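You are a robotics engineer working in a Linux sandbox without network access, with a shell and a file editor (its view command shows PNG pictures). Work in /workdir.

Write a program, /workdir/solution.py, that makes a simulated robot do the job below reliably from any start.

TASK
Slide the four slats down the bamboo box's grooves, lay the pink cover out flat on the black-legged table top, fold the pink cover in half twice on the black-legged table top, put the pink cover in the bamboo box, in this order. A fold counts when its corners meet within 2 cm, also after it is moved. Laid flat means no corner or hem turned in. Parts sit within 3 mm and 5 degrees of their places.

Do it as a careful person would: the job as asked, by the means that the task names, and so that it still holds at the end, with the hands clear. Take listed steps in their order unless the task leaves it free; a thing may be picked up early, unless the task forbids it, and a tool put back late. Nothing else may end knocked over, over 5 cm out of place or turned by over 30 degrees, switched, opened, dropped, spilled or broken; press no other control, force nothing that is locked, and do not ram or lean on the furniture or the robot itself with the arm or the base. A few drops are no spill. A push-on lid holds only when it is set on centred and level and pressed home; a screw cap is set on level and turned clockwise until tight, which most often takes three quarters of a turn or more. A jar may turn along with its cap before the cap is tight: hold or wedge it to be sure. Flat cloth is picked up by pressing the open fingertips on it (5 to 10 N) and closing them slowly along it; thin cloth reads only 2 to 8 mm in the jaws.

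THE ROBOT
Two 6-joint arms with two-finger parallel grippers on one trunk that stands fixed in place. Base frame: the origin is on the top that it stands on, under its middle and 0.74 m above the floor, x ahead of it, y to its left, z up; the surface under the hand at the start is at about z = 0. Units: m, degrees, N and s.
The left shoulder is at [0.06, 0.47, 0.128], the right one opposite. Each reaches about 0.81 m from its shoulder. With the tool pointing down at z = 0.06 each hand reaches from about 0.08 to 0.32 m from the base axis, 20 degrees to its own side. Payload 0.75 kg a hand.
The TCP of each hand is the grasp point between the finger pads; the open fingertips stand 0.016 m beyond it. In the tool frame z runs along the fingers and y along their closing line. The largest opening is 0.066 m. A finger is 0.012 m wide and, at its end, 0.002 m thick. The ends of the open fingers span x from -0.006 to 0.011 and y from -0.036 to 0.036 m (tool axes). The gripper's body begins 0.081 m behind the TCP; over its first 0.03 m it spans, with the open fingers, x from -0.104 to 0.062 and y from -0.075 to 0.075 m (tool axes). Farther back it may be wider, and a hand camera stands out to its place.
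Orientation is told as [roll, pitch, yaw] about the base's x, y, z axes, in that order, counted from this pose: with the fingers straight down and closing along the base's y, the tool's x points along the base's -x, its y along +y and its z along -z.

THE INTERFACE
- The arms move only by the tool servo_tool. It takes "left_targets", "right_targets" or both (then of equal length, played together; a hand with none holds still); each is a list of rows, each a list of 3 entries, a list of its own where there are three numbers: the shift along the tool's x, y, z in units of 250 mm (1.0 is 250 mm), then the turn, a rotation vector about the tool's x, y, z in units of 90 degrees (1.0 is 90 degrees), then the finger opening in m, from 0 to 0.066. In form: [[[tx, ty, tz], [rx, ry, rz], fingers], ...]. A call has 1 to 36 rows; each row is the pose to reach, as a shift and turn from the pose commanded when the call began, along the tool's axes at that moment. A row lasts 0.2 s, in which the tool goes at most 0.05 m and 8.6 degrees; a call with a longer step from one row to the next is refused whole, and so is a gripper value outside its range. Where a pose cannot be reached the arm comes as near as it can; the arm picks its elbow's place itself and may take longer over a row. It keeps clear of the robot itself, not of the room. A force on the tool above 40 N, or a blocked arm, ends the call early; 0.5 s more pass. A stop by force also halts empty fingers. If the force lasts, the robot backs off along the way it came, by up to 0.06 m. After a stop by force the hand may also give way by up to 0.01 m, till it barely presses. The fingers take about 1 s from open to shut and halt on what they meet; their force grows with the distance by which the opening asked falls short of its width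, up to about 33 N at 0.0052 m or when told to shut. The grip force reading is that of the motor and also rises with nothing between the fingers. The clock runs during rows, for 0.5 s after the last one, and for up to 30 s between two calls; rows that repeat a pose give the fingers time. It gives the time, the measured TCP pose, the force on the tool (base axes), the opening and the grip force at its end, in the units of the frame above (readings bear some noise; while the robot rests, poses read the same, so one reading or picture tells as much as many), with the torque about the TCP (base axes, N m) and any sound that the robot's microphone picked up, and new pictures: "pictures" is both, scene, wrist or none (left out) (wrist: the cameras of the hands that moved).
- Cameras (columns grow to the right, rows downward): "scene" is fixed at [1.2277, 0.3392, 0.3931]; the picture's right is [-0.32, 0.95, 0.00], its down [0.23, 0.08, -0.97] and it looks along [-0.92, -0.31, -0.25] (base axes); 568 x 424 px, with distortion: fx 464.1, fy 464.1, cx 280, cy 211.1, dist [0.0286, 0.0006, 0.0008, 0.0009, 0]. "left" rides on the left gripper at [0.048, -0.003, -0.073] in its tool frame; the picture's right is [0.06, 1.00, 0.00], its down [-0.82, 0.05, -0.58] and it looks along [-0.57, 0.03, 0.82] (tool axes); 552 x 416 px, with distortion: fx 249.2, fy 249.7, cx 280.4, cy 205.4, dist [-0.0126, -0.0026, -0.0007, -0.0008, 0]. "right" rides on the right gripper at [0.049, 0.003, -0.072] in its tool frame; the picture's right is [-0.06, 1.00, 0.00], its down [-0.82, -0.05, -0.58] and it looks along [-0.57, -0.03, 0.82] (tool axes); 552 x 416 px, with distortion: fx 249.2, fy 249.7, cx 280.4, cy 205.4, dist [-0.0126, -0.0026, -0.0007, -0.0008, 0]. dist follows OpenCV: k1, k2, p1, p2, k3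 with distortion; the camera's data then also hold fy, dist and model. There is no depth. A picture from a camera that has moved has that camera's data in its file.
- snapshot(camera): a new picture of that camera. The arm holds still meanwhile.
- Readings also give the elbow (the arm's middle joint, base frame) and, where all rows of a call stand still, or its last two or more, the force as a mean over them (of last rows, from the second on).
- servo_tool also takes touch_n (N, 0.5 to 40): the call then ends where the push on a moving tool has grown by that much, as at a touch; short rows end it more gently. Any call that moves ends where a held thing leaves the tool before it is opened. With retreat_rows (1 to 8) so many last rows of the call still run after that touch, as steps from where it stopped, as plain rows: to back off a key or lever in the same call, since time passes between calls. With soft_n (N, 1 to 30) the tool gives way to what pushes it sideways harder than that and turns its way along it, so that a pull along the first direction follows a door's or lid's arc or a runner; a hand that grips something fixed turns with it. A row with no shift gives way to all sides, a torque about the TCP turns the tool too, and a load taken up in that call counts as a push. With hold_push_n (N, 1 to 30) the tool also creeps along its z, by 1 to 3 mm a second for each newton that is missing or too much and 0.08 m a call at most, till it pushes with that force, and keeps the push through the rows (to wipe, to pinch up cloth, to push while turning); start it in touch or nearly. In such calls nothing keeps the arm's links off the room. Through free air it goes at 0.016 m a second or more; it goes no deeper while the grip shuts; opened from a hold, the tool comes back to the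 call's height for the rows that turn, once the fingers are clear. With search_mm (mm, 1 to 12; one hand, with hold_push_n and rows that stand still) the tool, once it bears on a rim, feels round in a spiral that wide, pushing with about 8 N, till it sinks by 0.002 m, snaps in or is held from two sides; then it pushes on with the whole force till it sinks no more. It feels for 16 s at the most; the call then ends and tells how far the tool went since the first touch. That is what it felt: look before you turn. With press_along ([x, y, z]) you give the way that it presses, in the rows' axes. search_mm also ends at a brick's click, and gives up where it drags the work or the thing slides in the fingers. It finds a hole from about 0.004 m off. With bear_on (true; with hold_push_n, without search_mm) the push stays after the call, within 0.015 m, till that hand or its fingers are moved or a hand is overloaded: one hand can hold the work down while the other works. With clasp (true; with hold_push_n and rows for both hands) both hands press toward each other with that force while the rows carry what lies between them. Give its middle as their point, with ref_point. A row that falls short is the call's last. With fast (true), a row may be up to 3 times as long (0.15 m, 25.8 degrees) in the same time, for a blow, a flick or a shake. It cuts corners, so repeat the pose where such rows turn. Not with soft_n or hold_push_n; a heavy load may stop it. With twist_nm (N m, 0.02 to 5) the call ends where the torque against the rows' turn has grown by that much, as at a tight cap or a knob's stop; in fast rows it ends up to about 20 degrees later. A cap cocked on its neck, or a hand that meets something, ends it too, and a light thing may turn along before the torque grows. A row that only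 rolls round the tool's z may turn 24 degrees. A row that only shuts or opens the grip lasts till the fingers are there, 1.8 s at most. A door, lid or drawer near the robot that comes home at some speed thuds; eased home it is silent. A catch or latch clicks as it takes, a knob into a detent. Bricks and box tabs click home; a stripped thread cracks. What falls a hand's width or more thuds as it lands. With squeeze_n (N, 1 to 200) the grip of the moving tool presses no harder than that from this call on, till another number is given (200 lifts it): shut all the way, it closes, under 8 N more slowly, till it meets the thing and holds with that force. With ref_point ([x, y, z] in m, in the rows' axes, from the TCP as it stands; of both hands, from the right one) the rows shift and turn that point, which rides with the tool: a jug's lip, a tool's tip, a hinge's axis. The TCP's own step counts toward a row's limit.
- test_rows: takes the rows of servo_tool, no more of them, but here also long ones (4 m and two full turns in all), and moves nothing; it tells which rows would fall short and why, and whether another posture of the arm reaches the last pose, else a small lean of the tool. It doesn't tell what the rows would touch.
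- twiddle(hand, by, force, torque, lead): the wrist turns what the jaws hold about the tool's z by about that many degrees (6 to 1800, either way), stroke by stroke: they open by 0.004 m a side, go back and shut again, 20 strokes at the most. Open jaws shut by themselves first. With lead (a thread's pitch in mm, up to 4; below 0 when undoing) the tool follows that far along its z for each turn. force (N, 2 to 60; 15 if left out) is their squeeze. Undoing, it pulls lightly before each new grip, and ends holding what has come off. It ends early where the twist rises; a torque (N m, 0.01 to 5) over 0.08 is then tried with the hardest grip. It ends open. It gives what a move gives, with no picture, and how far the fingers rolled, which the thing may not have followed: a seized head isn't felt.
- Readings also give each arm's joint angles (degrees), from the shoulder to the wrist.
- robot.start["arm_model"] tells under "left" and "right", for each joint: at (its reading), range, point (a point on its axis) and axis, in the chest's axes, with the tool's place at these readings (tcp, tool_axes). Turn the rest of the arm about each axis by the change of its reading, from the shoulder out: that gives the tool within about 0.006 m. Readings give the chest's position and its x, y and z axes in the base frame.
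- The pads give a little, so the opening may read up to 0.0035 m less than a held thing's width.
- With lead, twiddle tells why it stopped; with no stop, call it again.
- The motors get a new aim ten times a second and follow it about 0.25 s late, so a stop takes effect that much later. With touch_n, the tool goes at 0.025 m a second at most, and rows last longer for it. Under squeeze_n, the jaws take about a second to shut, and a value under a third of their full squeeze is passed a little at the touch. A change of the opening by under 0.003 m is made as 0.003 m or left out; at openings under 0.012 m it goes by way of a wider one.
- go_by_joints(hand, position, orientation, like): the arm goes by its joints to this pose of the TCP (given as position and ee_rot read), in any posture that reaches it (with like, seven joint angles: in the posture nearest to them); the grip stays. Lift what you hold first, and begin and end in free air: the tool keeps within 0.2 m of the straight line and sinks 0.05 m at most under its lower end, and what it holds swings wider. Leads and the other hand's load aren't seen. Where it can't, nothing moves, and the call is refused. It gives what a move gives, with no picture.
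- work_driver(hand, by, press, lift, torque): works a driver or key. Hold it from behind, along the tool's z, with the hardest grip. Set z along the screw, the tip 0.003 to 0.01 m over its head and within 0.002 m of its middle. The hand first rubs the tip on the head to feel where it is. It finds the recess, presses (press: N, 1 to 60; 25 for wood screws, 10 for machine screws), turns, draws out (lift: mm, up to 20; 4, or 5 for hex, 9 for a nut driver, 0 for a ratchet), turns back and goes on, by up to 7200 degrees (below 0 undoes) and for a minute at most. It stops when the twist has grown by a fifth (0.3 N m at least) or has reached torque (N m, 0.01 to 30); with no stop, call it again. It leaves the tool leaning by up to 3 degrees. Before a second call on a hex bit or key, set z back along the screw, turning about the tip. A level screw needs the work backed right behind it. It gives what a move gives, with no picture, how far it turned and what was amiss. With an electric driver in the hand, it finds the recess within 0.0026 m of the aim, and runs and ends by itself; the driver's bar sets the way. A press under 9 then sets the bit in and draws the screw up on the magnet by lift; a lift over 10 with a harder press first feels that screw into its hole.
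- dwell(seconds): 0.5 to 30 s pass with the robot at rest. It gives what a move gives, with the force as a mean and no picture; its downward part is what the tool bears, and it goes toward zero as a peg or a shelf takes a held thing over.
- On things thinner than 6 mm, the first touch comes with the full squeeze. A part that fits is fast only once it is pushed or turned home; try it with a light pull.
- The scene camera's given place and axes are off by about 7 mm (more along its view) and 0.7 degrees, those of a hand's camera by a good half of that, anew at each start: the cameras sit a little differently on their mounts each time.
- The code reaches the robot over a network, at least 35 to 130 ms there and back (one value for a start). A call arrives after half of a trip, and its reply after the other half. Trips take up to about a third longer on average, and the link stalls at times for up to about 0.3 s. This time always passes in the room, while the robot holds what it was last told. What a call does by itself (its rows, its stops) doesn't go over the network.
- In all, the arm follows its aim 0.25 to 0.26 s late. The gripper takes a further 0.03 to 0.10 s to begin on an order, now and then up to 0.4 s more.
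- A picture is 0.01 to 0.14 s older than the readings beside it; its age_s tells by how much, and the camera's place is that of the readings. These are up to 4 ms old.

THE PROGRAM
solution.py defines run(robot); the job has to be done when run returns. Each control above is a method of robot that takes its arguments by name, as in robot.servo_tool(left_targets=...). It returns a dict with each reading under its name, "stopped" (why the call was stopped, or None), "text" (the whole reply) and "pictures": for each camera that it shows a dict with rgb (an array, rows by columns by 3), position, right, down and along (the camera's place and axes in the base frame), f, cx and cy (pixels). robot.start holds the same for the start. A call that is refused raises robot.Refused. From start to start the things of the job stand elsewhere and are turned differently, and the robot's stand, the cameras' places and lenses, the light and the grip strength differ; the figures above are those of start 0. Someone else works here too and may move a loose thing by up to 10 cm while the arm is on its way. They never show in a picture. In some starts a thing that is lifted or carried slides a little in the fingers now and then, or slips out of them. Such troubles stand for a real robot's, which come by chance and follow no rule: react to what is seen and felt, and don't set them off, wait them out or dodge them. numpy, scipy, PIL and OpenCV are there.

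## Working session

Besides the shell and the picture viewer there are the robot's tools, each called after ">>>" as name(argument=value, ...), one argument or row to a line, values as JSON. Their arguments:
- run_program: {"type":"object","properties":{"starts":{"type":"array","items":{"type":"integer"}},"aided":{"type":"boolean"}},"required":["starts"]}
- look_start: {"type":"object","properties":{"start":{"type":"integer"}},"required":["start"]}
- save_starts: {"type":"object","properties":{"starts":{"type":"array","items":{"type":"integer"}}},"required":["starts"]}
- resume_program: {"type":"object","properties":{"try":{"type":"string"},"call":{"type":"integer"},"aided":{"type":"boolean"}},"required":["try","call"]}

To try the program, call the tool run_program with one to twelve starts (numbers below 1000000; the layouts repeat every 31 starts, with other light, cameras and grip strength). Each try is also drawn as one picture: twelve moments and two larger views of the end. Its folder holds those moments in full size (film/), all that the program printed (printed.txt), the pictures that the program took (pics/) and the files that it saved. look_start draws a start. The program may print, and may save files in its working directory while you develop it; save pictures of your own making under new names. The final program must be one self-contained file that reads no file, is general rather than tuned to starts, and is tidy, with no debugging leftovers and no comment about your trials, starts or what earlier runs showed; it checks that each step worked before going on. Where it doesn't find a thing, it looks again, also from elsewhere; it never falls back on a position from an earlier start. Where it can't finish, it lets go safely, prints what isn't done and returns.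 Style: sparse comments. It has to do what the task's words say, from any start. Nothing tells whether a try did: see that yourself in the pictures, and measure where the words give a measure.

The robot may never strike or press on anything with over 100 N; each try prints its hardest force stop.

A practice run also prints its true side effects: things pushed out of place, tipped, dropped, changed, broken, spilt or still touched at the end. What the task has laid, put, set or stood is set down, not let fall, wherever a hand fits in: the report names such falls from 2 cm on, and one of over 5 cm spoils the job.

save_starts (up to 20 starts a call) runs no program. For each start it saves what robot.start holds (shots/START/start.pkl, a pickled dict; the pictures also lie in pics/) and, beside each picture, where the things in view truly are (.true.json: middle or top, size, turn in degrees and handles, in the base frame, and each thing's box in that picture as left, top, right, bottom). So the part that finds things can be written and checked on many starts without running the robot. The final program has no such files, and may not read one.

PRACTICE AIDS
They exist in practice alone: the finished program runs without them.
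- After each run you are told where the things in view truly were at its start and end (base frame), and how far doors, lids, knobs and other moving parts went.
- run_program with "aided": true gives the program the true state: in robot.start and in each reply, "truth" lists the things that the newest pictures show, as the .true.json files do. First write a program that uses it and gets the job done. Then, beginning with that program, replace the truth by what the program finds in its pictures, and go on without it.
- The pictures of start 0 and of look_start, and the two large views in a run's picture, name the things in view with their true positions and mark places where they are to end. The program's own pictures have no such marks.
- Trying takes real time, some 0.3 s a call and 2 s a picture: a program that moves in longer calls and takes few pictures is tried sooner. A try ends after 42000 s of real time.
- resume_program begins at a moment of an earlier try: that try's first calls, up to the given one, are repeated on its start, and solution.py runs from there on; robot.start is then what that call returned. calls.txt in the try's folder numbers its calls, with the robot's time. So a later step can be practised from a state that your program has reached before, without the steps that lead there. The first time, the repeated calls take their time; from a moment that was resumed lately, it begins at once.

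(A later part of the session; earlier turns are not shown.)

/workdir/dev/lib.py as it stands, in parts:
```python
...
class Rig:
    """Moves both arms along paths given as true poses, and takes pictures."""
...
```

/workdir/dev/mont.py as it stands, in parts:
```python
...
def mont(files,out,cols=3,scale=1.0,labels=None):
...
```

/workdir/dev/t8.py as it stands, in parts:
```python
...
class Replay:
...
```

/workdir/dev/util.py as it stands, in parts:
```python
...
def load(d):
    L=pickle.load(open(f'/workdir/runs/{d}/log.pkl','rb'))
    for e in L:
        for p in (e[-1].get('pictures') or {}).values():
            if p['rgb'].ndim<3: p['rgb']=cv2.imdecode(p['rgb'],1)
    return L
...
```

```bash
cd /workdir && cat src/30_vision.py src/35_survey.py
```

```text
# ---------------------------------------------------------------- pictures

def camera_pose(picture):
    u, _, vt = np.linalg.svd(np.column_stack([picture['right'], picture['down'], picture['along']]))
    return pose(picture['position'], u @ vt)


def sample(image, uv, border=cv2.BORDER_REPLICATE):
    uv = np.asarray(uv, np.float32)
    return cv2.remap(image, uv[..., 0], uv[..., 1], cv2.INTER_LINEAR, borderMode=border)


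def disc(radius):
    return cv2.getStructuringElement(cv2.MORPH_ELLIPSE, (2 * radius + 1, 2 * radius + 1))


class View:
    """A picture from a hand's camera, placed by that arm's calibration."""
    FINGER = np.array([(0.007, 0, 0.017), (-0.007, 0, 0.017), (0.007, 0.003, 0.017), (0.013, 0.1, -0.034),
                       (-0.05, 0.1, -0.06), (-0.03, 0.005, -0.07)])

    def __init__(self, picture, arm):
        self.rgb = np.asarray(picture['rgb'])[..., :3]
        self.T = camera_pose(picture)
        self.K = np.array([[picture['f'], 0, picture['cx']], [0, picture.get('fy', picture['f']), picture['cy']], [0, 0, 1]])
        self.dist = np.array(picture.get('dist', np.zeros(5)), float)
        self.image = cv2.GaussianBlur(self.rgb.astype(np.float32), (0, 0), 0.7)
        self.height, self.width = self.rgb.shape[:2]
        self.arm, self.q = arm, arm.solve(self.T @ inv(arm.lens))
        self.place()
        self.hidden = np.zeros((self.height, self.width), np.float32)
        for side in (1, -1):
            C = carry(inv(self.T) @ self.hand, (self.FINGER + [0, arm.width / 2, 0]) * [1, side, 1]) @ self.K.T
            cv2.fillConvexPoly(self.hidden, cv2.convexHull((C[:, :2] / C[:, 2:]).astype(np.int32)), 1)
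        self.hidden = cv2.dilate(self.hidden, disc(3))

    def place(self):
        self.hand = self.arm.true_pose(self.q)
        self.T = self.hand @ self.arm.lens @ nudge(self.arm.mount)

    def pixels(self, points):
        C = (np.asarray(points, float) - self.T[:3, 3]) @ self.T[:3, :3]
        z = np.maximum(C[..., 2], 1e-3)
        x, y = np.clip(C[..., 0] / z, -2, 2), np.clip(C[..., 1] / z, -2, 2)
        k1, k2, p1, p2, k3 = self.dist
        r2 = x * x + y * y
        g = 1 + r2 * (k1 + r2 * (k2 + r2 * k3))
        return np.stack([self.K[0, 0] * (x * g + 2 * p1 * x * y + p2 * (r2 + 2 * x * x)) + self.K[0, 2],
                         self.K[1, 1] * (y * g + 2 * p2 * x * y + p1 * (r2 + 2 * y * y)) + self.K[1, 2]], -1)

    def rays(self, uv):
        xy = cv2.undistortPoints(np.asarray(uv, float).reshape(-1, 1, 2), self.K, self.dist)[:, 0]
        return np.c_[xy, np.ones(len(xy))] @ self.T[:3, :3].T

    def ground(self, uv, z=0.0):
        d = self.rays(uv)
        return self.T[:3, 3] + d * ((z - self.T[2, 3]) / np.minimum(d[:, 2], -1e-3))[:, None]

    def inside(self, uv, border=3):
        return ((uv > border) & (uv < [self.width - 1 - border, self.height - 1 - border])).all(-1)

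    def doubt(self, T, mm, degrees):
        """An uncertainty of the hand's pose, expressed as one of a thing at pose T."""
        A = adjoint(inv(T) @ self.hand)
        return A @ spread(mm, degrees) @ A.T


# ---------------------------------------------------------------- rigid things, fitted by their edges

SLAT = np.array([0.237, 0.006, 0.052])
BOX_HALF, POST_IN, POST_TOP, FLOOR, GROOVE_AT, MOUTH = 0.137, 0.113, 0.062, 0.008, 0.125, 0.0045
LEDGE = POST_TOP - 0.003
WIDE = (16, 12, 8, 6, 4, 3, 2, 2)
RACK_HALF, RACK_SLOTS = (0.135, 0.1), (-0.075, -0.025, 0.025, 0.075)


class Shape:
    """Points on a thing's edges, and the blocks that may hide them."""

    def __init__(self):
        self.P, self.D, self.tags, self.blocks = np.zeros((0, 3)), np.zeros((0, 3)), np.zeros(0, int), []

    def edge(self, a, b, tag=-1):
        a, b = np.array(a, float), np.array(b, float)
        length = np.linalg.norm(b - a)
        n = max(1, int(length / (0.003 if length > 0.03 else 0.0015)) - 1)
        self.P = np.vstack([self.P, a + np.outer(np.arange(1, n + 1) / (n + 1), b - a)])
        self.D = np.vstack([self.D, np.tile(unit(b - a), (n, 1))])
        self.tags = np.r_[self.tags, [tag] * n]

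    def ring(self, corners, z, tag=-1):
        for a, b in zip(corners, corners[1:] + corners[:1]):
            self.edge((*a, z), (*b, z), tag)

    def block(self, centre, size, tag=-1, foot=False):
        (x0, y0, z0), (x1, y1, z1) = np.subtract(centre, np.divide(size, 2)), np.add(centre, np.divide(size, 2))
        corners = [(x0, y0), (x1, y0), (x1, y1), (x0, y1)]
        self.ring(corners, z1, tag)
        if foot:
            self.ring(corners, z0)
        for c in corners:
            self.edge((*c, z0), (*c, z1))
        self.blocks.append([(x0, y0, z0), (x1, y1, z1)])

    def visible(self, eye):
        blocks = np.array(self.blocks).reshape(-1, 2, 3)
        d = eye - self.P
        d = np.where(np.abs(d) < 1e-9, 1e-9, d)[:, None]
        a, b = (blocks[:, 0] + 1e-4 - self.P[:, None]) / d, (blocks[:, 1] - 1e-4 - self.P[:, None]) / d
        enter, leave = np.minimum(a, b).max(2), np.maximum(a, b).min(2)
        return ~((enter < leave) & (leave > 0) & (enter < 1)).any(1)


def wall_pose(side):
    """Where the slat of this side (0 to 3) sits in the box."""
    return turn(yaw=90 * side) @ shift(0, GROOVE_AT, FLOOR + SLAT[2] / 2)


def slot_pose(slot):
    return shift(0, RACK_SLOTS[slot], FLOOR + SLAT[2] / 2)


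def box_shape(walls=()):
    shape = Shape()
    shape.block((0, 0, FLOOR / 2), (2 * BOX_HALF, 2 * BOX_HALF, FLOOR), foot=True)
    o, i, near, far = BOX_HALF, POST_IN, GROOVE_AT - MOUTH, GROOVE_AT + MOUTH
    for sx, sy in itertools.product((-1, 1), repeat=2):
        def mirrored(corners):
            return [(sx * a, sy * b) for a, b in corners]
        shape.ring(mirrored([(o, o), (i, o), (i, far), (near, far), (near, near), (far, near), (far, i), (o, i)]), POST_TOP)
        shape.ring(mirrored([(i, i), (near, i), (near, near), (i, near)]), POST_TOP)
        for c in mirrored([(o, o), (i, o), (o, i), (i, i), (i, near + 0.001), (i, far - 0.001), (near + 0.001, i), (far - 0.001, i)]):
            shape.edge((*c, FLOOR), (*c, LEDGE))
        xy = np.sort(mirrored([(i, i), (o, o)]), axis=0)
        shape.blocks.append([(*xy[0], FLOOR), (*xy[1], POST_TOP)])
    for side in walls:
        T = wall_pose(side)
        shape.block(T[:3, 3], np.abs(T[:3, :3]) @ SLAT, tag=side)
    return shape


def rack_shape(slots):
    shape = Shape()
    shape.block((0, 0, FLOOR / 2), (2 * RACK_HALF[0], 2 * RACK_HALF[1], FLOOR), foot=True)
    shape.blocks.append([(-0.047, -0.095, FLOOR), (0.047, 0.095, 0.024)])
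    for slot in slots:
        shape.block(slot_pose(slot)[:3, 3], SLAT, tag=slot)
    return shape


def slat_shape(view, T, box=None):
    """The outline of a slat at about pose T, as this view sees it past the posts of a box."""
    shape, eye = Shape(), carry(inv(T), view.T[:3, 3])
    for axis, a, b in itertools.product(range(3), (-1, 1), (-1, 1)):
        middle = np.roll([0, a, b], axis) * SLAT / 2
        if (eye * np.sign(middle) > SLAT / 2).sum() == 1:
            shape.edge(middle - np.eye(3)[axis] * SLAT / 2, middle + np.eye(3)[axis] * SLAT / 2)
    if box is not None:
        posts = box_shape()
        posts.P = carry(inv(box) @ T, shape.P)
        clear = posts.visible(carry(inv(box), view.T[:3, 3]))
        shape.P, shape.D, shape.tags = shape.P[clear], shape.D[clear], shape.tags[clear]
    return shape


class Fit:
    """Pulls a shape's edges onto those of a picture, from pose T with the given uncertainty."""

    def __init__(self, view, shape, T, doubt, radii=(8, 6, 4, 3, 2, 2), start=np.zeros(6)):
        self.view, self.shape, self.T = view, shape, T @ nudge(start)
        self.score, self.count, self.tags, self.hits = 0.0, 0, np.zeros(0, int), np.zeros(0, bool)
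        prior = np.linalg.inv(doubt)
        for radius in radii:
            index, normal, found, strength = self.match(radius)
            if (strength > 0).sum() < 12:
                self.score = 0.0
                return
            P = shape.P[index]
            for _ in range(3):
                uv = view.pixels(carry(self.T, P))
                miss = ((found - uv) * normal).sum(1)
                J = np.column_stack([((view.pixels(carry(self.T @ nudge(1e-4 * e), P)) - uv) * normal).sum(1) / 1e-4
                                     for e in np.eye(6)])
                weight = strength / (1 + (miss / (0.25 * radius)) ** 2) / (0.8 * radius) ** 2
                self.info, self.pull = J.T @ (J * weight[:, None]), J.T @ (weight * miss)
                step = np.linalg.solve(self.info + prior, self.pull + prior @ gap(self.T, T))
                self.pull -= self.info @ step
                self.T = self.T @ nudge(step)
            self.tags, self.hits = shape.tags[index], (np.abs(miss - J @ step) < 0.9) & (strength > 0)
            self.count, self.score = len(index), self.hits.sum() / max(len(index), 40)

    def match(self, radius):
        view, shape = self.view, self.shape
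        uv = view.pixels(carry(self.T, shape.P))
        ok = shape.visible(carry(inv(self.T), view.T[:3, 3])) & view.inside(uv) & (sample(view.hidden, uv[None])[0] < 0.01)
        index, uv = np.flatnonzero(ok), uv[ok]
        if not len(index):
            return index, uv, uv, np.zeros(0)
        along = view.pixels(carry(self.T, shape.P[index] + 1e-3 * shape.D[index])) - uv
        along /= np.linalg.norm(along, axis=1, keepdims=True) + 1e-9
        normal = along[:, ::-1] * [-1, 1]
        s = np.arange(-radius - 1.5, radius + 1.6, 0.5)
        line = uv[:, None] + normal[:, None] * s[:, None]
        profile = sum(sample(view.image, line + k * along[:, None]) for k in (-1.5, 0, 1.5)) / 3
        g = np.linalg.norm(profile[:, 4:] - profile[:, :-4], axis=2) / (profile[:, 2:-2].mean(2) + 30)
        g *= sample(view.hidden, line[:, 2:-2]) < 0.01
        before, here, after, s = g[:, :-2], g[:, 1:-1], g[:, 2:], s[3:-3]
        peak = (here > before) & (here >= after) & (before > 0) & (after > 0) & (here > 0.06)
        merit = np.minimum(here, 0.3) * peak * np.exp(-0.5 * (s / (0.7 * radius)) ** 2)
        best = np.arange(len(index)), merit.argmax(1)
        a, b, c = before[best], here[best], after[best]
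        offset = s[best[1]] + np.clip(0.25 * (a - c) / np.minimum(a - 2 * b + c, -1e-9), -0.25, 0.25)
        return index, normal, uv + normal * offset[:, None], np.minimum(b / 0.15, 1) * peak[best]

    @property
    def quality(self):
        return self.score * min(1, self.count / (0.35 * len(self.shape.P)))

    def share(self, tag):
        """How much of one part's top edges was found where it belongs."""
        mine = self.tags == tag
        return self.hits[mine].sum() / max(mine.sum(), 30)


def edge_strength(view, shape, poses):
    """How well a picture shows the shape's edges at each of many poses that lie close together."""
    smooth = np.log(cv2.GaussianBlur(view.image, (0, 0), 0.6) + 20)
    uv = view.pixels(np.einsum('nij,pj->npi', poses[:, :3, :3], shape.P) + poses[:, None, :3, 3])
    along = view.pixels(carry(poses[len(poses) // 2], shape.P + 1e-3 * shape.D)) - uv[len(poses) // 2]
    along /= np.linalg.norm(along, axis=1, keepdims=True)
    gx, gy = (sample(cv2.Sobel(smooth, cv2.CV_32F, *d) / 8 * (1 - view.hidden)[..., None], uv, cv2.BORDER_CONSTANT)
              for d in ((1, 0), (0, 1)))
    return np.sqrt(np.minimum(np.linalg.norm(gy * along[:, :1] - gx * along[:, 1:], axis=2), 0.5)).mean(1)


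def best_fit(view, shape, T, doubt, good=0.75, tries=10):
    """Fits from several starting poses until one is good."""
    fits = [Fit(view, shape, T, doubt)]
    for start in np.random.default_rng(0).multivariate_normal(np.zeros(6), doubt, tries):
        if fits[-1].score > good:
            break
        fits.append(Fit(view, shape, T, doubt, WIDE, start * (len(fits) > 1)))
    return max(fits, key=lambda f: f.score)


def search(view, shape, period, mm, degrees, about=0.0):
    """Looks for a shape anywhere on the table in this picture."""
    smooth = np.log(cv2.GaussianBlur(view.image, (0, 0), 1.0) + 20)
    gx, gy = (cv2.Sobel(smooth, cv2.CV_32F, *d) / 8 for d in ((1, 0), (0, 1)))
    bins = 8
    maps = []
    for angle in np.arange(bins) * math.pi / bins:
        across = np.linalg.norm(gy * math.cos(angle) - gx * math.sin(angle), axis=2)
        along = np.linalg.norm(gx * math.cos(angle) + gy * math.sin(angle), axis=2)
        edge = np.clip((across - 1.5 * along - 0.025) / 0.05, 0, 1) * (1 - view.hidden)
        maps.append(cv2.GaussianBlur(cv2.dilate(edge.astype(np.float32), disc(3)), (0, 0), 3))
    maps = np.array(maps)
    top = np.flatnonzero((np.abs(shape.D[:, 2]) < 0.5) & (shape.P[:, 2] > 0.001))[::5]
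    middle = view.ground([[view.width / 2, view.height / 3]])[0]
    offsets = np.arange(-0.3, 0.301, 0.01)
    grid = np.array([(middle[0] + a, middle[1] + b, 0) for a in offsets for b in offsets])
    options = []
    for yaw in about + np.arange(-period / 2, period / 2, 5.0):
        P = grid[:, None] + carry(turn(yaw=yaw), shape.P[top])
        uv = view.pixels(P)
        d = view.pixels(P + carry(turn(yaw=yaw), 0.003 * shape.D[top])) - uv
        k = np.round(np.arctan2(d[..., 1], d[..., 0]) / math.pi * bins).astype(int) % bins
        ok = view.inside(uv)
        u, v = (np.where(ok, uv[..., i], 0).astype(int) for i in (0, 1))
        merit = (maps[k, v, u] * ok).mean(1)
        options += [(merit[i], *grid[i, :2], yaw) for i in np.argsort(-merit)[:6]]
    tried, fits = [], []
    for _, x, y, yaw in sorted(options, reverse=True):
        if len(tried) < 10 and all(math.hypot(x - a, y - b) > 0.015 or abs(wrap(yaw - c, period)) > 7 for a, b, c in tried):
            tried.append((x, y, yaw))
            T = shift(x, y) @ turn(yaw=yaw)
            fits.append(Fit(view, shape, T, view.doubt(T, mm, degrees) + spread((20, 20, 0), (0, 0, 8)), WIDE))
    return max(fits, key=lambda f: f.quality)


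def calibrate(arms, fits, places):
    """Solves for joint offsets, camera mounts and the things' places from fits given as (thing, fit)."""
    names = list(places)
    sigma = np.r_[np.tile(np.r_[np.radians([1.5, 0.5, 0.5, 3.5, 2, 2]), [0.005, 0.005, 0.003],
                                np.radians([0.3] * 3), [0.004] * 3, np.radians([0.3] * 3)], 2),
                  np.ones(3 * len(names))]
    seen = [inv(fit.view.T) @ fit.T for _, fit in fits]
    for softness in (1e4, 1e3, 100, 30, 20, 20):
        H = np.diag(sigma ** -2.0)
        b = -H @ np.r_[np.concatenate([np.r_[a.offsets, a.base, a.mount] for a in arms]), np.zeros(3 * len(names))]
        for (name, fit), relative in zip(fits, seen):
            view, arm = fit.view, fit.view.arm
            view.place()
            fit.T = view.T @ relative
            J = np.zeros((6, len(sigma)))
            k, n = 18 * arms.index(arm), 36 + 3 * names.index(name)
            J[:, k:k + 6] = -adjoint(inv(fit.T) @ pose(view.hand[:3, 3])) @ arm.chain(view.q + arm.offsets)[1]
            J[:, k + 6:k + 12] = -adjoint(inv(fit.T) @ pose(arm.shoulder))
            J[:, k + 12:k + 18] = -adjoint(inv(relative))
            J[[0, 1, 5], [n, n + 1, n + 2]] = 1
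            soften = np.linalg.inv(np.eye(6) + fit.info @ view.doubt(fit.T, 0.3, 0.06))
            info, miss = soften @ fit.info, gap(fit.T, places[name])
            fit.chi = miss @ info @ miss
            weight = 1 / (1 + fit.chi / softness)
            H += weight * J.T @ info @ J
            b += weight * J.T @ (soften @ fit.pull - info @ miss)
        step = np.linalg.solve(H, b)
        for arm, x in zip(arms, step[:36].reshape(2, 3, 6)):
            arm.offsets, arm.base, arm.mount = x + [arm.offsets, arm.base, arm.mount]
        for name, x in zip(names, step[36:].reshape(-1, 3)):
            places[name] = places[name] @ nudge([x[0], x[1], 0, 0, 0, x[2]])


# ---------------------------------------------------------------- finding the box and the rack

def vantage(target, yaw, pitch, distance, roll=0.0):
    """The pose from which a hand's camera has the target just clear of the fingertips."""
    T = tool((0, 0, 0), yaw, pitch, roll)
    return pose(target - carry(T, np.array([0.048, 0, -0.073]) + distance * np.array([-0.375, 0, 0.927]))) @ T


class Site:
    """Where the box and the rack stand and what they hold."""
    PERIOD = {'box': 90, 'rack': 180}

    def __init__(self, rig):
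        self.rig = rig
        self.places, self.nearest, self.fits = {}, {}, []
        self.walls, self.slots = [], [0, 1, 2, 3]

    def shape(self, name):
        return box_shape(self.walls) if name == 'box' else rack_shape(self.slots)

    def rest(self, arm):
        return tool((0.3, 0.38 * arm.side, 0.24))

    def find(self):
        rig = self.rig
        for x, y in ((0.32, 0.33), (0.32, 0.17), (0.45, 0.33), (0.25, 0.45), (0.22, 0.2)):
            rig.move({a: vantage((x, y * a.side, 0), 0, 12, 0.37) for a in rig.arms}, grip=OPEN, hold=2)
            for arm in rig.arms:
                view = rig.look(arm)
                fits = {n: search(view, self.shape(n), p, 8, 5) for n, p in self.PERIOD.items() if n not in self.places}
                log('find', {n: (round(f.score, 2), f.count, len(f.shape.P)) for n, f in fits.items()})  #D
                name = max(fits, key=lambda n: fits[n].quality)
                if fits[name].quality > 0.55:
                    self.places[name], self.nearest[name] = on_table(fits[name].T), arm
                    self.fits.append((name, fits[name]))
                if len(self.places) == 2:
                    return calibrate(rig.arms, self.fits, self.places)
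        raise Failed('the %s was not found' % ' and the '.join(n for n in self.PERIOD if n not in self.places))

    def learn(self, arm, name, mm, degrees):
        view, T = self.rig.look(arm), self.places[name]
        fit = best_fit(view, self.shape(name), T, view.doubt(T, mm, degrees), tries=20)
        e = gap(view.hand, T @ inv(fit.T) @ view.hand)  #D
        log('learn', arm.name, name, round(fit.score, 2), fit.count, r1(e[:3] * 1e3), np.round(np.degrees(e[3:]), 2))  #D
        show(name, draw(fit))  #D
        if fit.score > 0.64 and fit.quality > 0.45:
            self.fits.append((name, fit))
            calibrate(self.rig.arms, self.fits, self.places)

    def sight(self, arm, name):
        """Fits a thing in a new picture, following it if it has been moved."""
        view, T, shape = self.rig.look(arm), self.places[name], self.shape(name)
        fit = best_fit(view, shape, T, view.doubt(T, 2, 0.5) + spread((3, 3, 0), (0, 0, 1.2)), 0.72, 6)
        if fit.quality < 0.5:
            found = search(view, shape, self.PERIOD[name], 2, 0.6, heading(T[:3, 0]))
            log('search', name, round(fit.quality, 2), round(found.quality, 2), r1(gap(T, found.T)[:3] * 1e3))  #D
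            if found.quality > max(0.45, fit.quality + 0.1):
                fit = found
        e = gap(self.places[name], fit.T)  #D
        log('sight', arm.name, name, round(fit.score, 2), fit.count, round(fit.quality, 2), r1(e[:3] * 1e3), np.round(np.degrees(e[3:]), 2))  #D
        show(name, draw(fit))  #D
        if fit.quality > 0.45:
            self.places[name] = on_table(fit.T)
        return fit

    def survey(self):
        """Views both things from many sides, which calibrates the arms against the table and each other."""
        rig = self.rig
        self.find()
        tour = ((0, 0, 0, 0.3), (25, 15, -15, 0.3), (70, 10, 0, 0.28), (90, 0, 15, 0.26), (20, 22, 22, 0.27),
                (-60, 5, 0, 0.3), (-15, -15, -15, 0.26))
        for yaw, pitch, roll, distance in tour:
            goals = {arm: vantage(self.places[name][:3, 3], yaw * arm.side, pitch, distance, roll * arm.side)
                     for name, arm in self.nearest.items()}
            goals = {a: T for a, T in goals.items() if a.margin(T) > 3}
            if goals:
                rig.move(goals, hold=2)
            for name, arm in self.nearest.items():
                if arm in goals:
                    self.learn(arm, name, 5, 2)
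        rig.move({a: self.rest(a) for a in rig.arms})
        for name, other in self.nearest.items():
            arm = rig.other(other)
            for x, yaw, pitch in ((0.32, -90, -30), (0.22, -65, -25), (0.36, -110, -20)):
                rig.move({arm: tool((x, 0.02 * arm.side, 0.22), yaw * arm.side, pitch)}, hold=2)
                self.learn(arm, name, 14, 1.2)
            rig.move({arm: self.rest(arm)})
        for k, (name, fit) in enumerate(self.fits):
            again = Fit(fit.view, fit.shape, self.places[name], fit.view.doubt(self.places[name], 2, 0.5))
            self.fits[k] = name, max(fit, again, key=lambda f: f.score)
        calibrate(rig.arms, self.fits, self.places)
        log('chi', [round(f.chi) for n, f in self.fits])  #D
        for a in rig.arms: log(a.name, r1(np.degrees(a.offsets)), r1(a.base[:3] * 1e3), np.round(np.degrees(a.base[3:]), 2), r1(a.mount[:3] * 1e3), np.round(np.degrees(a.mount[3:]), 2))  #D
        for n, T in self.places.items(): log(n, r1(T[:2, 3] * 1e3), round(heading(T[:3, 0]), 2))  #D
```

```bash
cd /workdir && cat src/40_slats.py src/90_main.py dev/hook.py dev/build.sh dev/t8.py dev/util.py dev/ed.py
```

```text
# ---------------------------------------------------------------- the slats

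class Slats:
    """One hand draws each slat from the rack and passes it to the other, which slides it into the box."""
    GIVE = tool((0.093, 0, 0.013), 0, 20)
    TAKE = tool((-0.021, 0, 0.012), 180, 7)
    AJAR = 0.03
    RIM = LEDGE - FLOOR

    def __init__(self, rig, site):
        self.rig, self.site = rig, site
        self.giver, self.taker = site.nearest['rack'], site.nearest['box']
        self.link = np.eye(4)
        self.box = self.seat = self.side = self.flip = self.taken = self.held = self.slip = None

    @staticmethod
    def holds(arm):
        return 0.002 < arm.width < 0.009

    def keep(self, arm):
        if not self.holds(arm):
            raise Failed('a slat slipped from the %s hand' % arm.name)

    def draw_out(self):
        rig, site, arm = self.rig, self.site, self.giver
        for _ in range(4):
            rack = site.places['rack']
            rig.move({arm: vantage(rack[:3, 3], wrap(heading(rack[:3, 0]), 180), 10, 0.27)}, grip=OPEN, hold=2)
            fit = site.sight(arm, 'rack')
            if np.linalg.norm(gap(rack, fit.T)[:3]) > 0.02:
                continue
            slot = min(site.slots, key=lambda k: arm.side * (fit.T @ slot_pose(k))[1, 3])
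            slat = fit.T @ slot_pose(slot)
            grasp = slat @ turn(yaw=180 * (slat[0, 0] < 0)) @ self.GIVE
            rig.move({arm: shift(z=0.045) @ grasp}, grip=self.AJAR)
            if rig.move({arm: grasp}, step=0.015, touch_n=14):
                rig.settle({arm: grasp}, 0.0015)
                rig.grip({arm: 0.0})
                if self.holds(arm):
                    rig.move({arm: shift(z=0.075) @ grasp}, step=0.02)
                    if self.holds(arm):
                        return site.slots.remove(slot)
            rig.grip({arm: self.AJAR})
            rig.move({arm: shift(z=0.075) @ grasp})
        raise Failed('no slat could be drawn from the rack')

    def rehearse(self, side):
        """Sights the box from just above where the next slat goes, in the posture that will insert it."""
        arm = self.taker
        for _ in range(3):
            seat = self.site.places['box'] @ wall_pose(side)
            self.side, self.flip = side, turn(yaw=180 * (seat[:3, 0] @ (seat[:3, 3] - arm.shoulder) > 0))
            self.rig.move({arm: seat @ self.flip @ vantage((0.02, 0, 0), 180, 10, 0.26)}, grip=OPEN, hold=2)
            self.set_box(self.site.sight(arm, 'box').T)
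            if np.linalg.norm(gap(seat, self.seat)[:3]) < 0.02:
                break

    def set_box(self, box):
        self.box, self.seat = box, box @ wall_pose(self.side) @ self.flip

    def pass_over(self):
        rig, giver, taker = self.rig, self.giver, self.taker
        spot = shift(0.3, 0.07 * taker.side, 0.16) @ turn(yaw=90 * giver.side)
        rig.move({giver: [shift(0.3, 0.14 * giver.side, 0.16) @ turn(yaw=45 * giver.side) @ self.GIVE, spot @ self.GIVE]})
        for roll in (30, 42, 20):
            self.keep(giver)
            rig.move({taker: spot @ turn(roll=roll * giver.side) @ vantage((0.02, 0, 0), 180, 35, 0.23)}, grip=OPEN, hold=2)
            view, guess, A = rig.look(taker), giver.pose @ inv(self.GIVE), adjoint(self.GIVE)
            fit = best_fit(view, slat_shape(view, guess), guess, spread(3, 1) + A @ spread((3, 0, 3), (0, 4, 0)) @ A.T, 0.8, 20)
            e = gap(guess, fit.T); log('pass', round(fit.score, 2), fit.count, r1(e[:3] * 1e3), np.round(np.degrees(e[3:]), 2)); show('pass', draw(fit))  #D
            if fit.score < 0.55:
                continue
            given, grasp = inv(giver.pose) @ fit.T, fit.T @ self.TAKE
            rig.move({taker: [grasp @ shift(z=-0.06), grasp]}, grip=self.AJAR, step=0.025)
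            rig.settle({taker: grasp}, 0.0012)
            rig.grip({taker: 0.0})
            if self.holds(taker):
                self.held = nudge(gap(taker.pose, giver.pose @ given @ self.TAKE) * [1, 0, 1, 0, 1, 0]) @ inv(self.TAKE)
                rig.grip({giver: self.AJAR})
                return rig.move({giver: giver.goal @ shift(z=-0.06)})
            rig.grip({taker: self.AJAR})
            rig.move({taker: grasp @ shift(z=-0.06)})
        raise Failed('a slat could not be passed from hand to hand')

    def check_grip(self):
        """Measures the slat's sideways place in the jaws with that hand's own camera."""
        view = self.rig.look(self.taker)
        T = view.hand @ self.held
        fit = Fit(view, slat_shape(view, T), T, spread((0.01, 1.5, 0.01), (0.01, 0.01, 0.7)))
        e = gap(view.hand @ self.held, fit.T); log('own', round(fit.score, 2), fit.count, r1(e[:3] * 1e3), np.round(np.degrees(e[3:]), 2))  #D
        if fit.score > 0.5:
            self.held = inv(view.hand) @ fit.T
        self.taken, self.slip = self.held, np.zeros(2)

    def post_watcher(self):
        middle, wall = self.box[:3, 3], self.seat[:3, 3]
        for share in (0.45, 0.3, 0.15, 0):
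            eye = middle + [share * (middle - wall)[0], 0.34 * self.giver.side, 0]
            yaw = heading(0.3 * middle + 0.7 * wall - eye)
            T = shift(eye[0], eye[1]) @ turn(yaw=yaw) @ tool((0.085, 0, 0.17), 0, -52)
            if self.giver.margin(T) > 12:
                break
        self.rig.move({self.giver: T}, grip=OPEN, hold=3)

    def outline(self, box, T, slips, pad=np.eye(4)):
        """Fits the slat, which has risen and pivoted about pad from pose T by one of these slips."""
        poses = np.array([T @ shift(z=rise) @ pad @ turn(pitch=pivot) @ inv(pad) for rise, pivot in slips])
        shape = slat_shape(box.view, poses[len(poses) // 2], box.T)
        offsets = [shift(x, y) for x in (-0.0015, 0, 0.0015) for y in (-0.0015, 0, 0.0015)]
        merit = np.array([edge_strength(box.view, shape, poses @ offset) for offset in offsets])
        j, k = np.unravel_index(merit.argmax(), merit.shape)
        T = poses[k] @ offsets[j]
        return Fit(box.view, slat_shape(box.view, T, box.T), T, spread((1.2, 1, 0.8), (0.5, 0.3, 0.2)), (2, 2)), np.array(slips[k])

    def ends(self, slat):
        """Heights of a slat's lower corners above the narrow part of the grooves."""
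        return carry(inv(self.box) @ slat, np.array([(1, 0, -1), (-1, 0, -1)]) * SLAT / 2)[:, 2] - LEDGE

    def watch(self, first=False):
        """Follows the box and the slat's slip in the jaws with the free hand's camera."""
        self.keep(self.taker)
        box = self.site.sight(self.giver, 'box')
        link = gap(box.T, self.box)
        if first and np.linalg.norm(link[:3]) < 0.006 and abs(link[5]) < 0.03:
            self.link = nudge(link)
        self.set_box(box.T @ self.link)
        log('   link', r1(link[:3] * 1e3), r1(np.degrees(link[3:])))  #D
        hand = box.T @ inv(self.box) @ self.taker.pose
        slips = [self.slip + (rise, pivot) for rise in np.arange(-0.014, 0.0141, 0.001) for pivot in np.arange(-10, 10.1, 0.5)]
        fit, slip = self.outline(box, hand @ self.taken, slips, pose((inv(self.taken) @ shift(z=0.006))[:3, 3]))
        if fit.score > 0.45:
            self.slip, self.held = slip, self.taken @ nudge(gap(hand @ self.taken, fit.T) * [1, 0, 1, 0, 1, 0])
        e = gap(self.seat, self.taker.pose @ self.held); log('   ends', r1(self.ends(self.taker.pose @ self.held) * 1e3), 'est', r1(e[:3] * 1e3 + [0, 0, 35]), r1(np.degrees(e[3:])), 'fit', round(fit.score, 2), r1(slip * [1e3, 1]), 'true', [(t['centre'], t['yaw'], t['tilt']) for t in truth('side slat') if t['centre'][1] < -0.2 and np.linalg.norm(np.subtract(t['centre'][:2], self.seat[:2, 3])) < 0.05], [t['centre'][:2] for t in truth('bamboo box')]); show('watch', draw(fit))  #D
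        return self.ends(self.taker.pose @ self.held)

    def at(self, height, along=0.0, tilt=0.0):
        return self.seat @ nudge([along, 0, height, 0, tilt, 0]) @ inv(self.held)

    def jiggle(self, depth, tilt, toward, size, count=19):
        """Lowers the slat lightly, leaning toward one end and sweeping the other one sideways."""
        arm, path = self.taker, []
        start = gap(self.seat, arm.pose @ self.held) * [0, 0, 1, 0, 1, 0]
        goal = np.array([0, 0, self.RIM - depth, 0, tilt, 0])
        for k in range(1, count + 1):
            swing = 0.5 * size * math.sin(2 * math.pi * k / 8) * min(1, (count - k) / 3)
            shake = np.array([(1.2 * size - 0.0014) * toward, swing, 0, 0, 0, -toward * swing / (SLAT[0] / 2)])
            path.append(self.seat @ nudge(start + (goal - start) * min(1, k / (0.75 * count)) + shake) @ inv(self.held))
        self.rig.move({arm: path}, trust=0.5)
        if arm.force[2] > 3.5:
            arm.aim = shift(z=-0.5 * (arm.pose - arm.goal)[2, 3] - max(0, arm.force[2] - 6) / 1500) @ arm.aim

    def thread(self):
        """Feels first one end of the slat into its groove, then the other."""
        above = self.at(self.RIM + 0.011, -0.002, 0.045)
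        self.rig.move({self.taker: above}, hold=1)
        self.rig.settle({self.taker: above}, 0.001, 0.12)
        size, pivot = 0.003, self.slip[1]
        for _ in range(10):
            ends = self.watch()
            if ends.max() < -0.014:
                return True
            if abs(self.slip[1] - pivot) > 11 or size > 0.0051:
                break
            if ends.max() < -0.006:
                self.jiggle(0.021, 0, 0, 0.001, 8)
            elif ends.min() > -0.0025:
                self.jiggle(-0.5 * max(ends[0], 0) * (ends[0] < 0.005), 0.045, -1, size)
            else:
                self.jiggle(0.004 - min(ends.max(), 0), 0, np.clip((ends[1] - ends[0]) / 0.004, -1, 1), size)
            size += 0.0005 * (ends.max() > -0.0025)
        return False

    def level(self):
        """Stands the slat on the posts, beside the grooves, to turn it back straight in the jaws."""
        rig, arm = self.rig, self.taker
        beside = self.seat @ shift(0, 0.006, POST_TOP - FLOOR)
        rig.move({arm: shift(z=0.008) @ beside @ inv(self.held)}, hold=1)
        self.held, self.slip = self.taken @ shift(z=self.slip[0]), self.slip * [1, 0]
        rig.move({arm: shift(z=-0.003) @ beside @ inv(self.held)}, step=0.003, spin=1.5, trust=0, hold=1)
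        rig.move({arm: self.at(self.RIM + 0.02)}, hold=1)

    def insert(self):
        rig, arm = self.rig, self.taker
        rig.move({arm: [self.at(0.12), self.at(self.RIM + 0.02)]})
        self.post_watcher()
        self.check_grip()
        for attempt in range(5):
            self.watch(attempt == 0)
            if self.thread():
                rig.move({arm: self.at(-0.005)}, step=0.002, trust=0, touch_n=8)
                if self.watch().max() < 0.012 - self.RIM:
                    rig.grip({arm: self.AJAR})
                    return rig.move({arm: shift(z=0.08) @ arm.goal})
            rig.move({arm: shift(z=0.015 - self.ends(arm.pose @ self.held).min()) @ arm.goal}, step=0.01, hold=1)
            self.level()
        raise Failed('a slat would not go down its grooves')

    def press_home(self):
        """Checks that the slat stands on the box's floor, and presses its higher end down if not."""
        rig, arm = self.rig, self.taker
        for _ in range(3):
            box = self.site.sight(self.giver, 'box')
            self.set_box(box.T @ self.link)
            slips = [(rise, pivot) for rise in np.arange(-0.002, 0.0161, 0.001) for pivot in np.arange(-3, 3.1, 0.5)]
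            fit, _ = self.outline(box, box.T @ inv(self.box) @ self.seat, slips)
            ends = self.ends(self.box @ inv(box.T) @ fit.T) + self.RIM
            log('   home', r1(ends * 1e3), round(fit.score, 2), fit.count)  #D
            if ends.mean() < 0.003 and fit.score > 0.45:
                return
            top = self.seat @ shift(-0.03, 0, SLAT[2] / 2 + TIP) @ pose(R=self.TAKE[:3, :3])
            rig.move({arm: shift(z=0.03) @ top}, grip=0.0, hold=4)
            rig.move({arm: shift(z=-0.006) @ top}, step=0.003, touch_n=10)
            rig.move({arm: shift(z=0.06) @ top})
        print('A slat may not be fully home.')

    def run(self):
        box = self.site.places['box']
        for side in sorted(range(4), key=lambda k: self.giver.side * (box @ wall_pose(k))[1, 3]):
            self.draw_out()
            self.rehearse(side)
            self.pass_over()
            self.insert()
            self.press_home()
            self.site.walls.append(side)


def run(robot):
    rig = Rig(robot)
    site = Site(rig)
    site.survey()
    Slats(rig, site).run()
import pickle as _pk, time as _tm
_LOG = []; _DBG = []
def r1(v): return [round(float(x), 1) for x in np.ravel(v)]
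def log(*a):
    _DBG.append(' '.join(str(x) for x in a))
def show(name, im):
    cv2.imwrite(f'd_{len(_LOG):03d}_{name}.png', im)
def draw(fit, k=1):
    v = fit.view
    im = cv2.resize(v.rgb[..., ::-1], None, fx=k, fy=k, interpolation=cv2.INTER_CUBIC)
    ok = fit.shape.visible(carry(inv(fit.T), v.T[:3, 3]))
    for u in v.pixels(carry(fit.T, fit.shape.P[ok])): cv2.circle(im, tuple(int(round(x)) for x in (u + .5) * k - .5), 0 if k < 3 else 1, (255, 255, 0), -1)
    return im
def truth(name):
    for kind, kw, rep in _LOG[::-1]:
        t = [x for x in rep.get('truth', []) if x['name'] == name and 'top' not in x]
        if t or rep.get('pictures'): return t
    return []
class _Rec:
    def __init__(s, robot):
        s.r = robot; s.start = robot.start; s.Refused = robot.Refused; _LOG.append(('start', {}, dict(robot.start)))
    def __getattr__(s, n):
        def f(**kw):
            rep = getattr(s.r, n)(**kw); _LOG.append((n, kw, dict(rep)))
            if n == 'snapshot': log('  snap', len(_LOG) - 1, kw['camera'])
            return rep
        return f
_run = run
def run(robot):
    t0 = _tm.time()
    try: _run(_Rec(robot))
    except Exception:
        import traceback; log(traceback.format_exc()); print(traceback.format_exc()[-120:])
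    finally:
        log('real time', round(_tm.time() - t0), 'cpu', round(_tm.process_time()))
        open('dbg.txt', 'w').write('\n'.join(_DBG) + '\n')
        for n, kw, rep in _LOG:
            if rep.get('pictures'): rep['pictures'] = {c: dict(p, rgb=cv2.imencode('.png', np.asarray(p['rgb']))[1]) for c, p in rep['pictures'].items()}
        _pk.dump(_LOG, open('log.pkl', 'wb'))
#!/bin/bash
# build.sh [final | extra.py]
cd /workdir
if [ "$1" = final ]; then cat src/*.py | grep -v '#D$' > solution.py
else cat src/*.py $1 dev/hook.py > solution.py; fi
python3 -m py_compile solution.py; cat src/*.py dev/hook.py > dev/lib.py
from util import *
# replay the survey offline from a log
class Replay:
    def __init__(s,L): s.L=L; s.i=1; s.start=L[0][2]; s.last=s.start
    def servo_tool(s,**kw): return dict(s.last,stopped=None,text='')
    def snapshot(s,camera):
        while s.L[s.i][0]!='snapshot': s.last=s.L[s.i][2]; s.i+=1
        s.i+=1; assert s.L[s.i-1][1]['camera']==camera; return s.L[s.i-1][2]
if __name__=='__main__':
    lib.show=lambda *a:None
    rig=Rig(Replay(load('008_start1'))); site=Site(rig); site.survey()
    print('\n'.join(l for l in lib._DBG if l[0]!=' '))
import sys; sys.path.insert(0,'/workdir/dev')
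from lib import *
import lib, pickle, json, glob, time
from mont import mont
np.set_printoptions(precision=4, suppress=True, linewidth=170)
def load(d):
    L=pickle.load(open(f'/workdir/runs/{d}/log.pkl','rb'))
    for e in L:
        for p in (e[-1].get('pictures') or {}).values():
            if p['rgb'].ndim<3: p['rgb']=cv2.imdecode(p['rgb'],1)
    return L
def mkview(arm,pic):
    return View(pic,arm)
def sub(p,*pairs):
    p='/workdir/src/'+p; s=open(p).read()
    for a,b in pairs:
        assert s.count(a)==1,(a,s.count(a))
        s=s.replace(a,b)
    open(p,'w').write(s)
```

```bash
cd /workdir; ls runs | tr '\n' ' '; grep -v '^  ' runs/014_start7/dbg.txt | head -50; cat dev/mont.py dev/replay.py
```

```text
002_start1 004_start0 005_start31 006_start1 006_start2 006_start3 006_start9 007_start3 008_start1 009_start1 009_start2 009_start5 010_start1 010_start15 010_start2 010_start9 011_start1 011_start15 011_start2 011_start9 012_start15 012_start2 012_start3 012_start4 012_start5 012_start6 013_start2 013_start3 013_start5 013_start6 014_start10 014_start11 014_start12 014_start2 014_start4 014_start6 014_start7 014_start8 find {'box': (np.float64(0.32), 744, 1512), 'rack': (np.float64(0.5), 905, 1532)}
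find {'box': (np.float64(0.88), 755, 1512), 'rack': (np.float64(0.5), 874, 1532)}
find {'rack': (np.float64(0.63), 825, 1532)}
learn right box 0.82 557 [-3.9, -2.1, 1.2] [-0.72  0.04  0.17]
learn left rack 0.54 837 [-3.3, -13.8, -4.0] [-1.84  0.19  0.8 ]
learn right box 0.83 570 [-0.0, 0.0, 1.2] [0.36 0.02 0.13]
learn left rack 0.51 856 [11.5, -14.1, 3.3] [-4.08  1.27  1.14]
learn right box 0.85 541 [-1.1, -0.5, -0.0] [ 0.29 -0.27  0.02]
learn left rack 0.56 741 [11.7, -7.4, 10.4] [-1.89 -0.33  1.33]
learn right box 0.8 413 [2.0, -0.6, 0.4] [-0.06 -0.36  0.12]
learn left rack 0.43 737 [8.4, 7.1, -4.8] [-1.57  2.28  2.17]
learn right box 0.83 514 [0.1, -0.7, 0.3] [-0.12  0.05 -0.13]
learn right box 0.89 561 [0.4, -0.2, 0.0] [-0.02 -0.09 -0.13]
learn left rack 0.55 786 [-8.8, -0.8, -4.6] [0.57 1.51 0.91]
learn right box 0.83 478 [-0.5, 0.2, 0.4] [ 0.05  0.06 -0.04]
learn left rack 0.34 954 [2.0, 10.2, -6.6] [2.85 3.36 0.39]
learn left box 0.26 814 [2.6, 15.2, 5.7] [ 0.78  0.04 -0.65]
learn left box 0.36 587 [36.4, 18.4, 22.2] [0.02 1.09 0.69]
learn left box 0.26 964 [8.1, 21.6, 9.7] [-1.51 -0.9  -2.  ]
learn right rack 0.75 960 [39.5, -6.6, -23.6] [-0.58 -0.6  -0.75]
learn right rack 0.78 901 [3.0, 0.7, 1.5] [ 0.16 -0.45 -0.25]
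learn right rack 0.85 777 [-0.9, -1.4, 0.4] [-0.22  0.08 -0.08]
chi [1, 1, 1, 0, 1, 6, 1, 2, 1, 3, 7, 2]
left [2.0, -0.6, -0.3, -1.3, -2.1, 5.1] [0.8, 9.8, -0.1] [-0.25 -0.04  0.08] [6.3, 0.5, 0.1] [-0.05 -0.13  0.01]
right [-1.0, -0.5, 0.5, -1.2, 0.1, 4.0] [-0.8, -9.9, 1.1] [ 0.01  0.38 -0.04] [-1.5, -1.8, 1.4] [-0.39 -0.01  0.11]
box [303.8, -417.8] -1.64
rack [334.5, 266.6] -6.4
search rack 0.39 0.47 [-3.7, 14.7, -0.5]
sight left rack 0.39 762 0.39 [-0.6, 9.9, -4.0] [1.18 0.14 0.82]
search rack 0.37 0.47 [-4.2, 15.1, -1.2]
sight left rack 0.37 746 0.37 [-1.8, 10.6, -3.2] [ 1.04 -0.4   1.15]
search rack 0.38 0.46 [-2.1, 15.2, -0.8]
sight left rack 0.38 758 0.38 [-0.4, 10.2, -4.2] [1.12 0.01 0.87]
search rack 0.41 0.46 [-2.3, 14.9, -0.4]
sight left rack 0.41 734 0.41 [-0.6, 10.4, -3.0] [ 1.14 -0.25  1.08]
Traceback (most recent call last):
<run_path>.Failed: no slat could be drawn from the rack

real time 126 cpu 33
import sys,cv2,numpy as np
def mont(files,out,cols=3,scale=1.0,labels=None):
    ims=[]
    for i,f in enumerate(files):
        im=cv2.imread(f) if isinstance(f,str) else f.copy()
        im=cv2.resize(im,None,fx=scale,fy=scale,interpolation=cv2.INTER_AREA if scale<1 else cv2.INTER_CUBIC)
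        l=labels[i] if labels else (f[-28:] if isinstance(f,str) else str(i))
        cv2.putText(im,l,(4,14),0,0.45,(0,0,0),3);cv2.putText(im,l,(4,14),0,0.45,(0,255,255),1)
        ims.append(im)
    h=max(i.shape[0] for i in ims);w=max(i.shape[1] for i in ims)
    rows=(len(ims)+cols-1)//cols
    M=np.zeros((rows*h,cols*w,3),np.uint8)
    for k,im in enumerate(ims):
        M[k//cols*h:k//cols*h+im.shape[0],k%cols*w:k%cols*w+im.shape[1]]=im
    cv2.imwrite(out,M)
if __name__=='__main__':
    mont(sys.argv[4:],sys.argv[1],int(sys.argv[2]),float(sys.argv[3]))
"""Exact replay of a run with that run's own code; hooks can be patched into the namespace."""
import pickle, cv2, numpy as np, os
class Done(BaseException): pass
class Robot:
    class Refused(Exception): pass
    def __init__(s,L): s.L=L; s.i=0; s.start=L[0][2]
    def __getattr__(s,n):
        def f(**kw):
            s.i+=1
            if s.i>=len(s.L): raise Done()
            assert s.L[s.i][0]==n,(s.i,n,s.L[s.i][0]); return s.L[s.i][2]
        return f
def space(run,src=None):
    L=pickle.load(open(f'/workdir/runs/{run}/log.pkl','rb'))
    for e in L:
        for p in (e[-1].get('pictures') or {}).values():
            if p['rgb'].ndim<3: p['rgb']=cv2.imdecode(p['rgb'],1)
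    ns={'__name__':'old'}; exec(open(src or f'/workdir/runs/{run}/solution.py').read(),ns); ns['show']=lambda *a:None; ns['draw']=lambda *a:None
    return ns,Robot(L)
def go(ns,robot):
    try: ns['_run'](ns['_Rec'](robot))
    except (Done,ns['Failed']): pass
def cal(a): return (a.offsets.copy(),a.base.copy(),a.mount.copy())
```

View /workdir/start0/pics/000_scene.png

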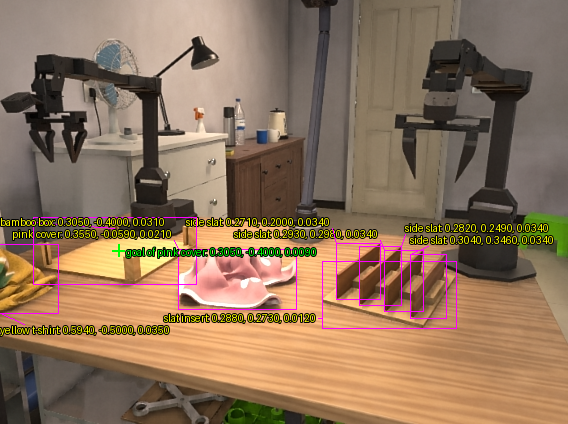

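```bash
cd /workdir && cat > dev/t20.py <<'E'
from util import *
from t8 import Replay
lib.show=lambda *a:None
L=load('014_start7')
snaps=[(i,e) for i,e in enumerate(L) if e[0]=='snapshot']
rig=Rig(Replay(L))
ims=[]
for i,e in snaps[:8]:
    c=e[1]['camera']
    if c=='left': ims.append(e[2]['pictures'][c]['rgb'][...,::-1].copy())
mont(ims[:4],'/tmp/a.png',2,1.3)
print([ (t['name'],t.get('centre'),t.get('yaw')) for t in L[0][2]['truth']])
E
python3 dev/t20.py
```

```text
[('side slat', [0.324, 0.357, 0.034], -5.0), ('side slat', [0.32, 0.308, 0.034], -5.0), ('side slat', [0.316, 0.258, 0.034], -5.0), ('side slat', [0.312, 0.208, 0.034], -5.0), ('pink cover', [0.355, -0.059, 0.021], None), ('bamboo box', None, 0.0), ('bamboo box', [0.305, -0.4, 0.031], -90.0), ('yellow t-shirt', [0.594, -0.5, 0.035], None), ('slat insert', [0.318, 0.283, 0.012], -95.0)]
```

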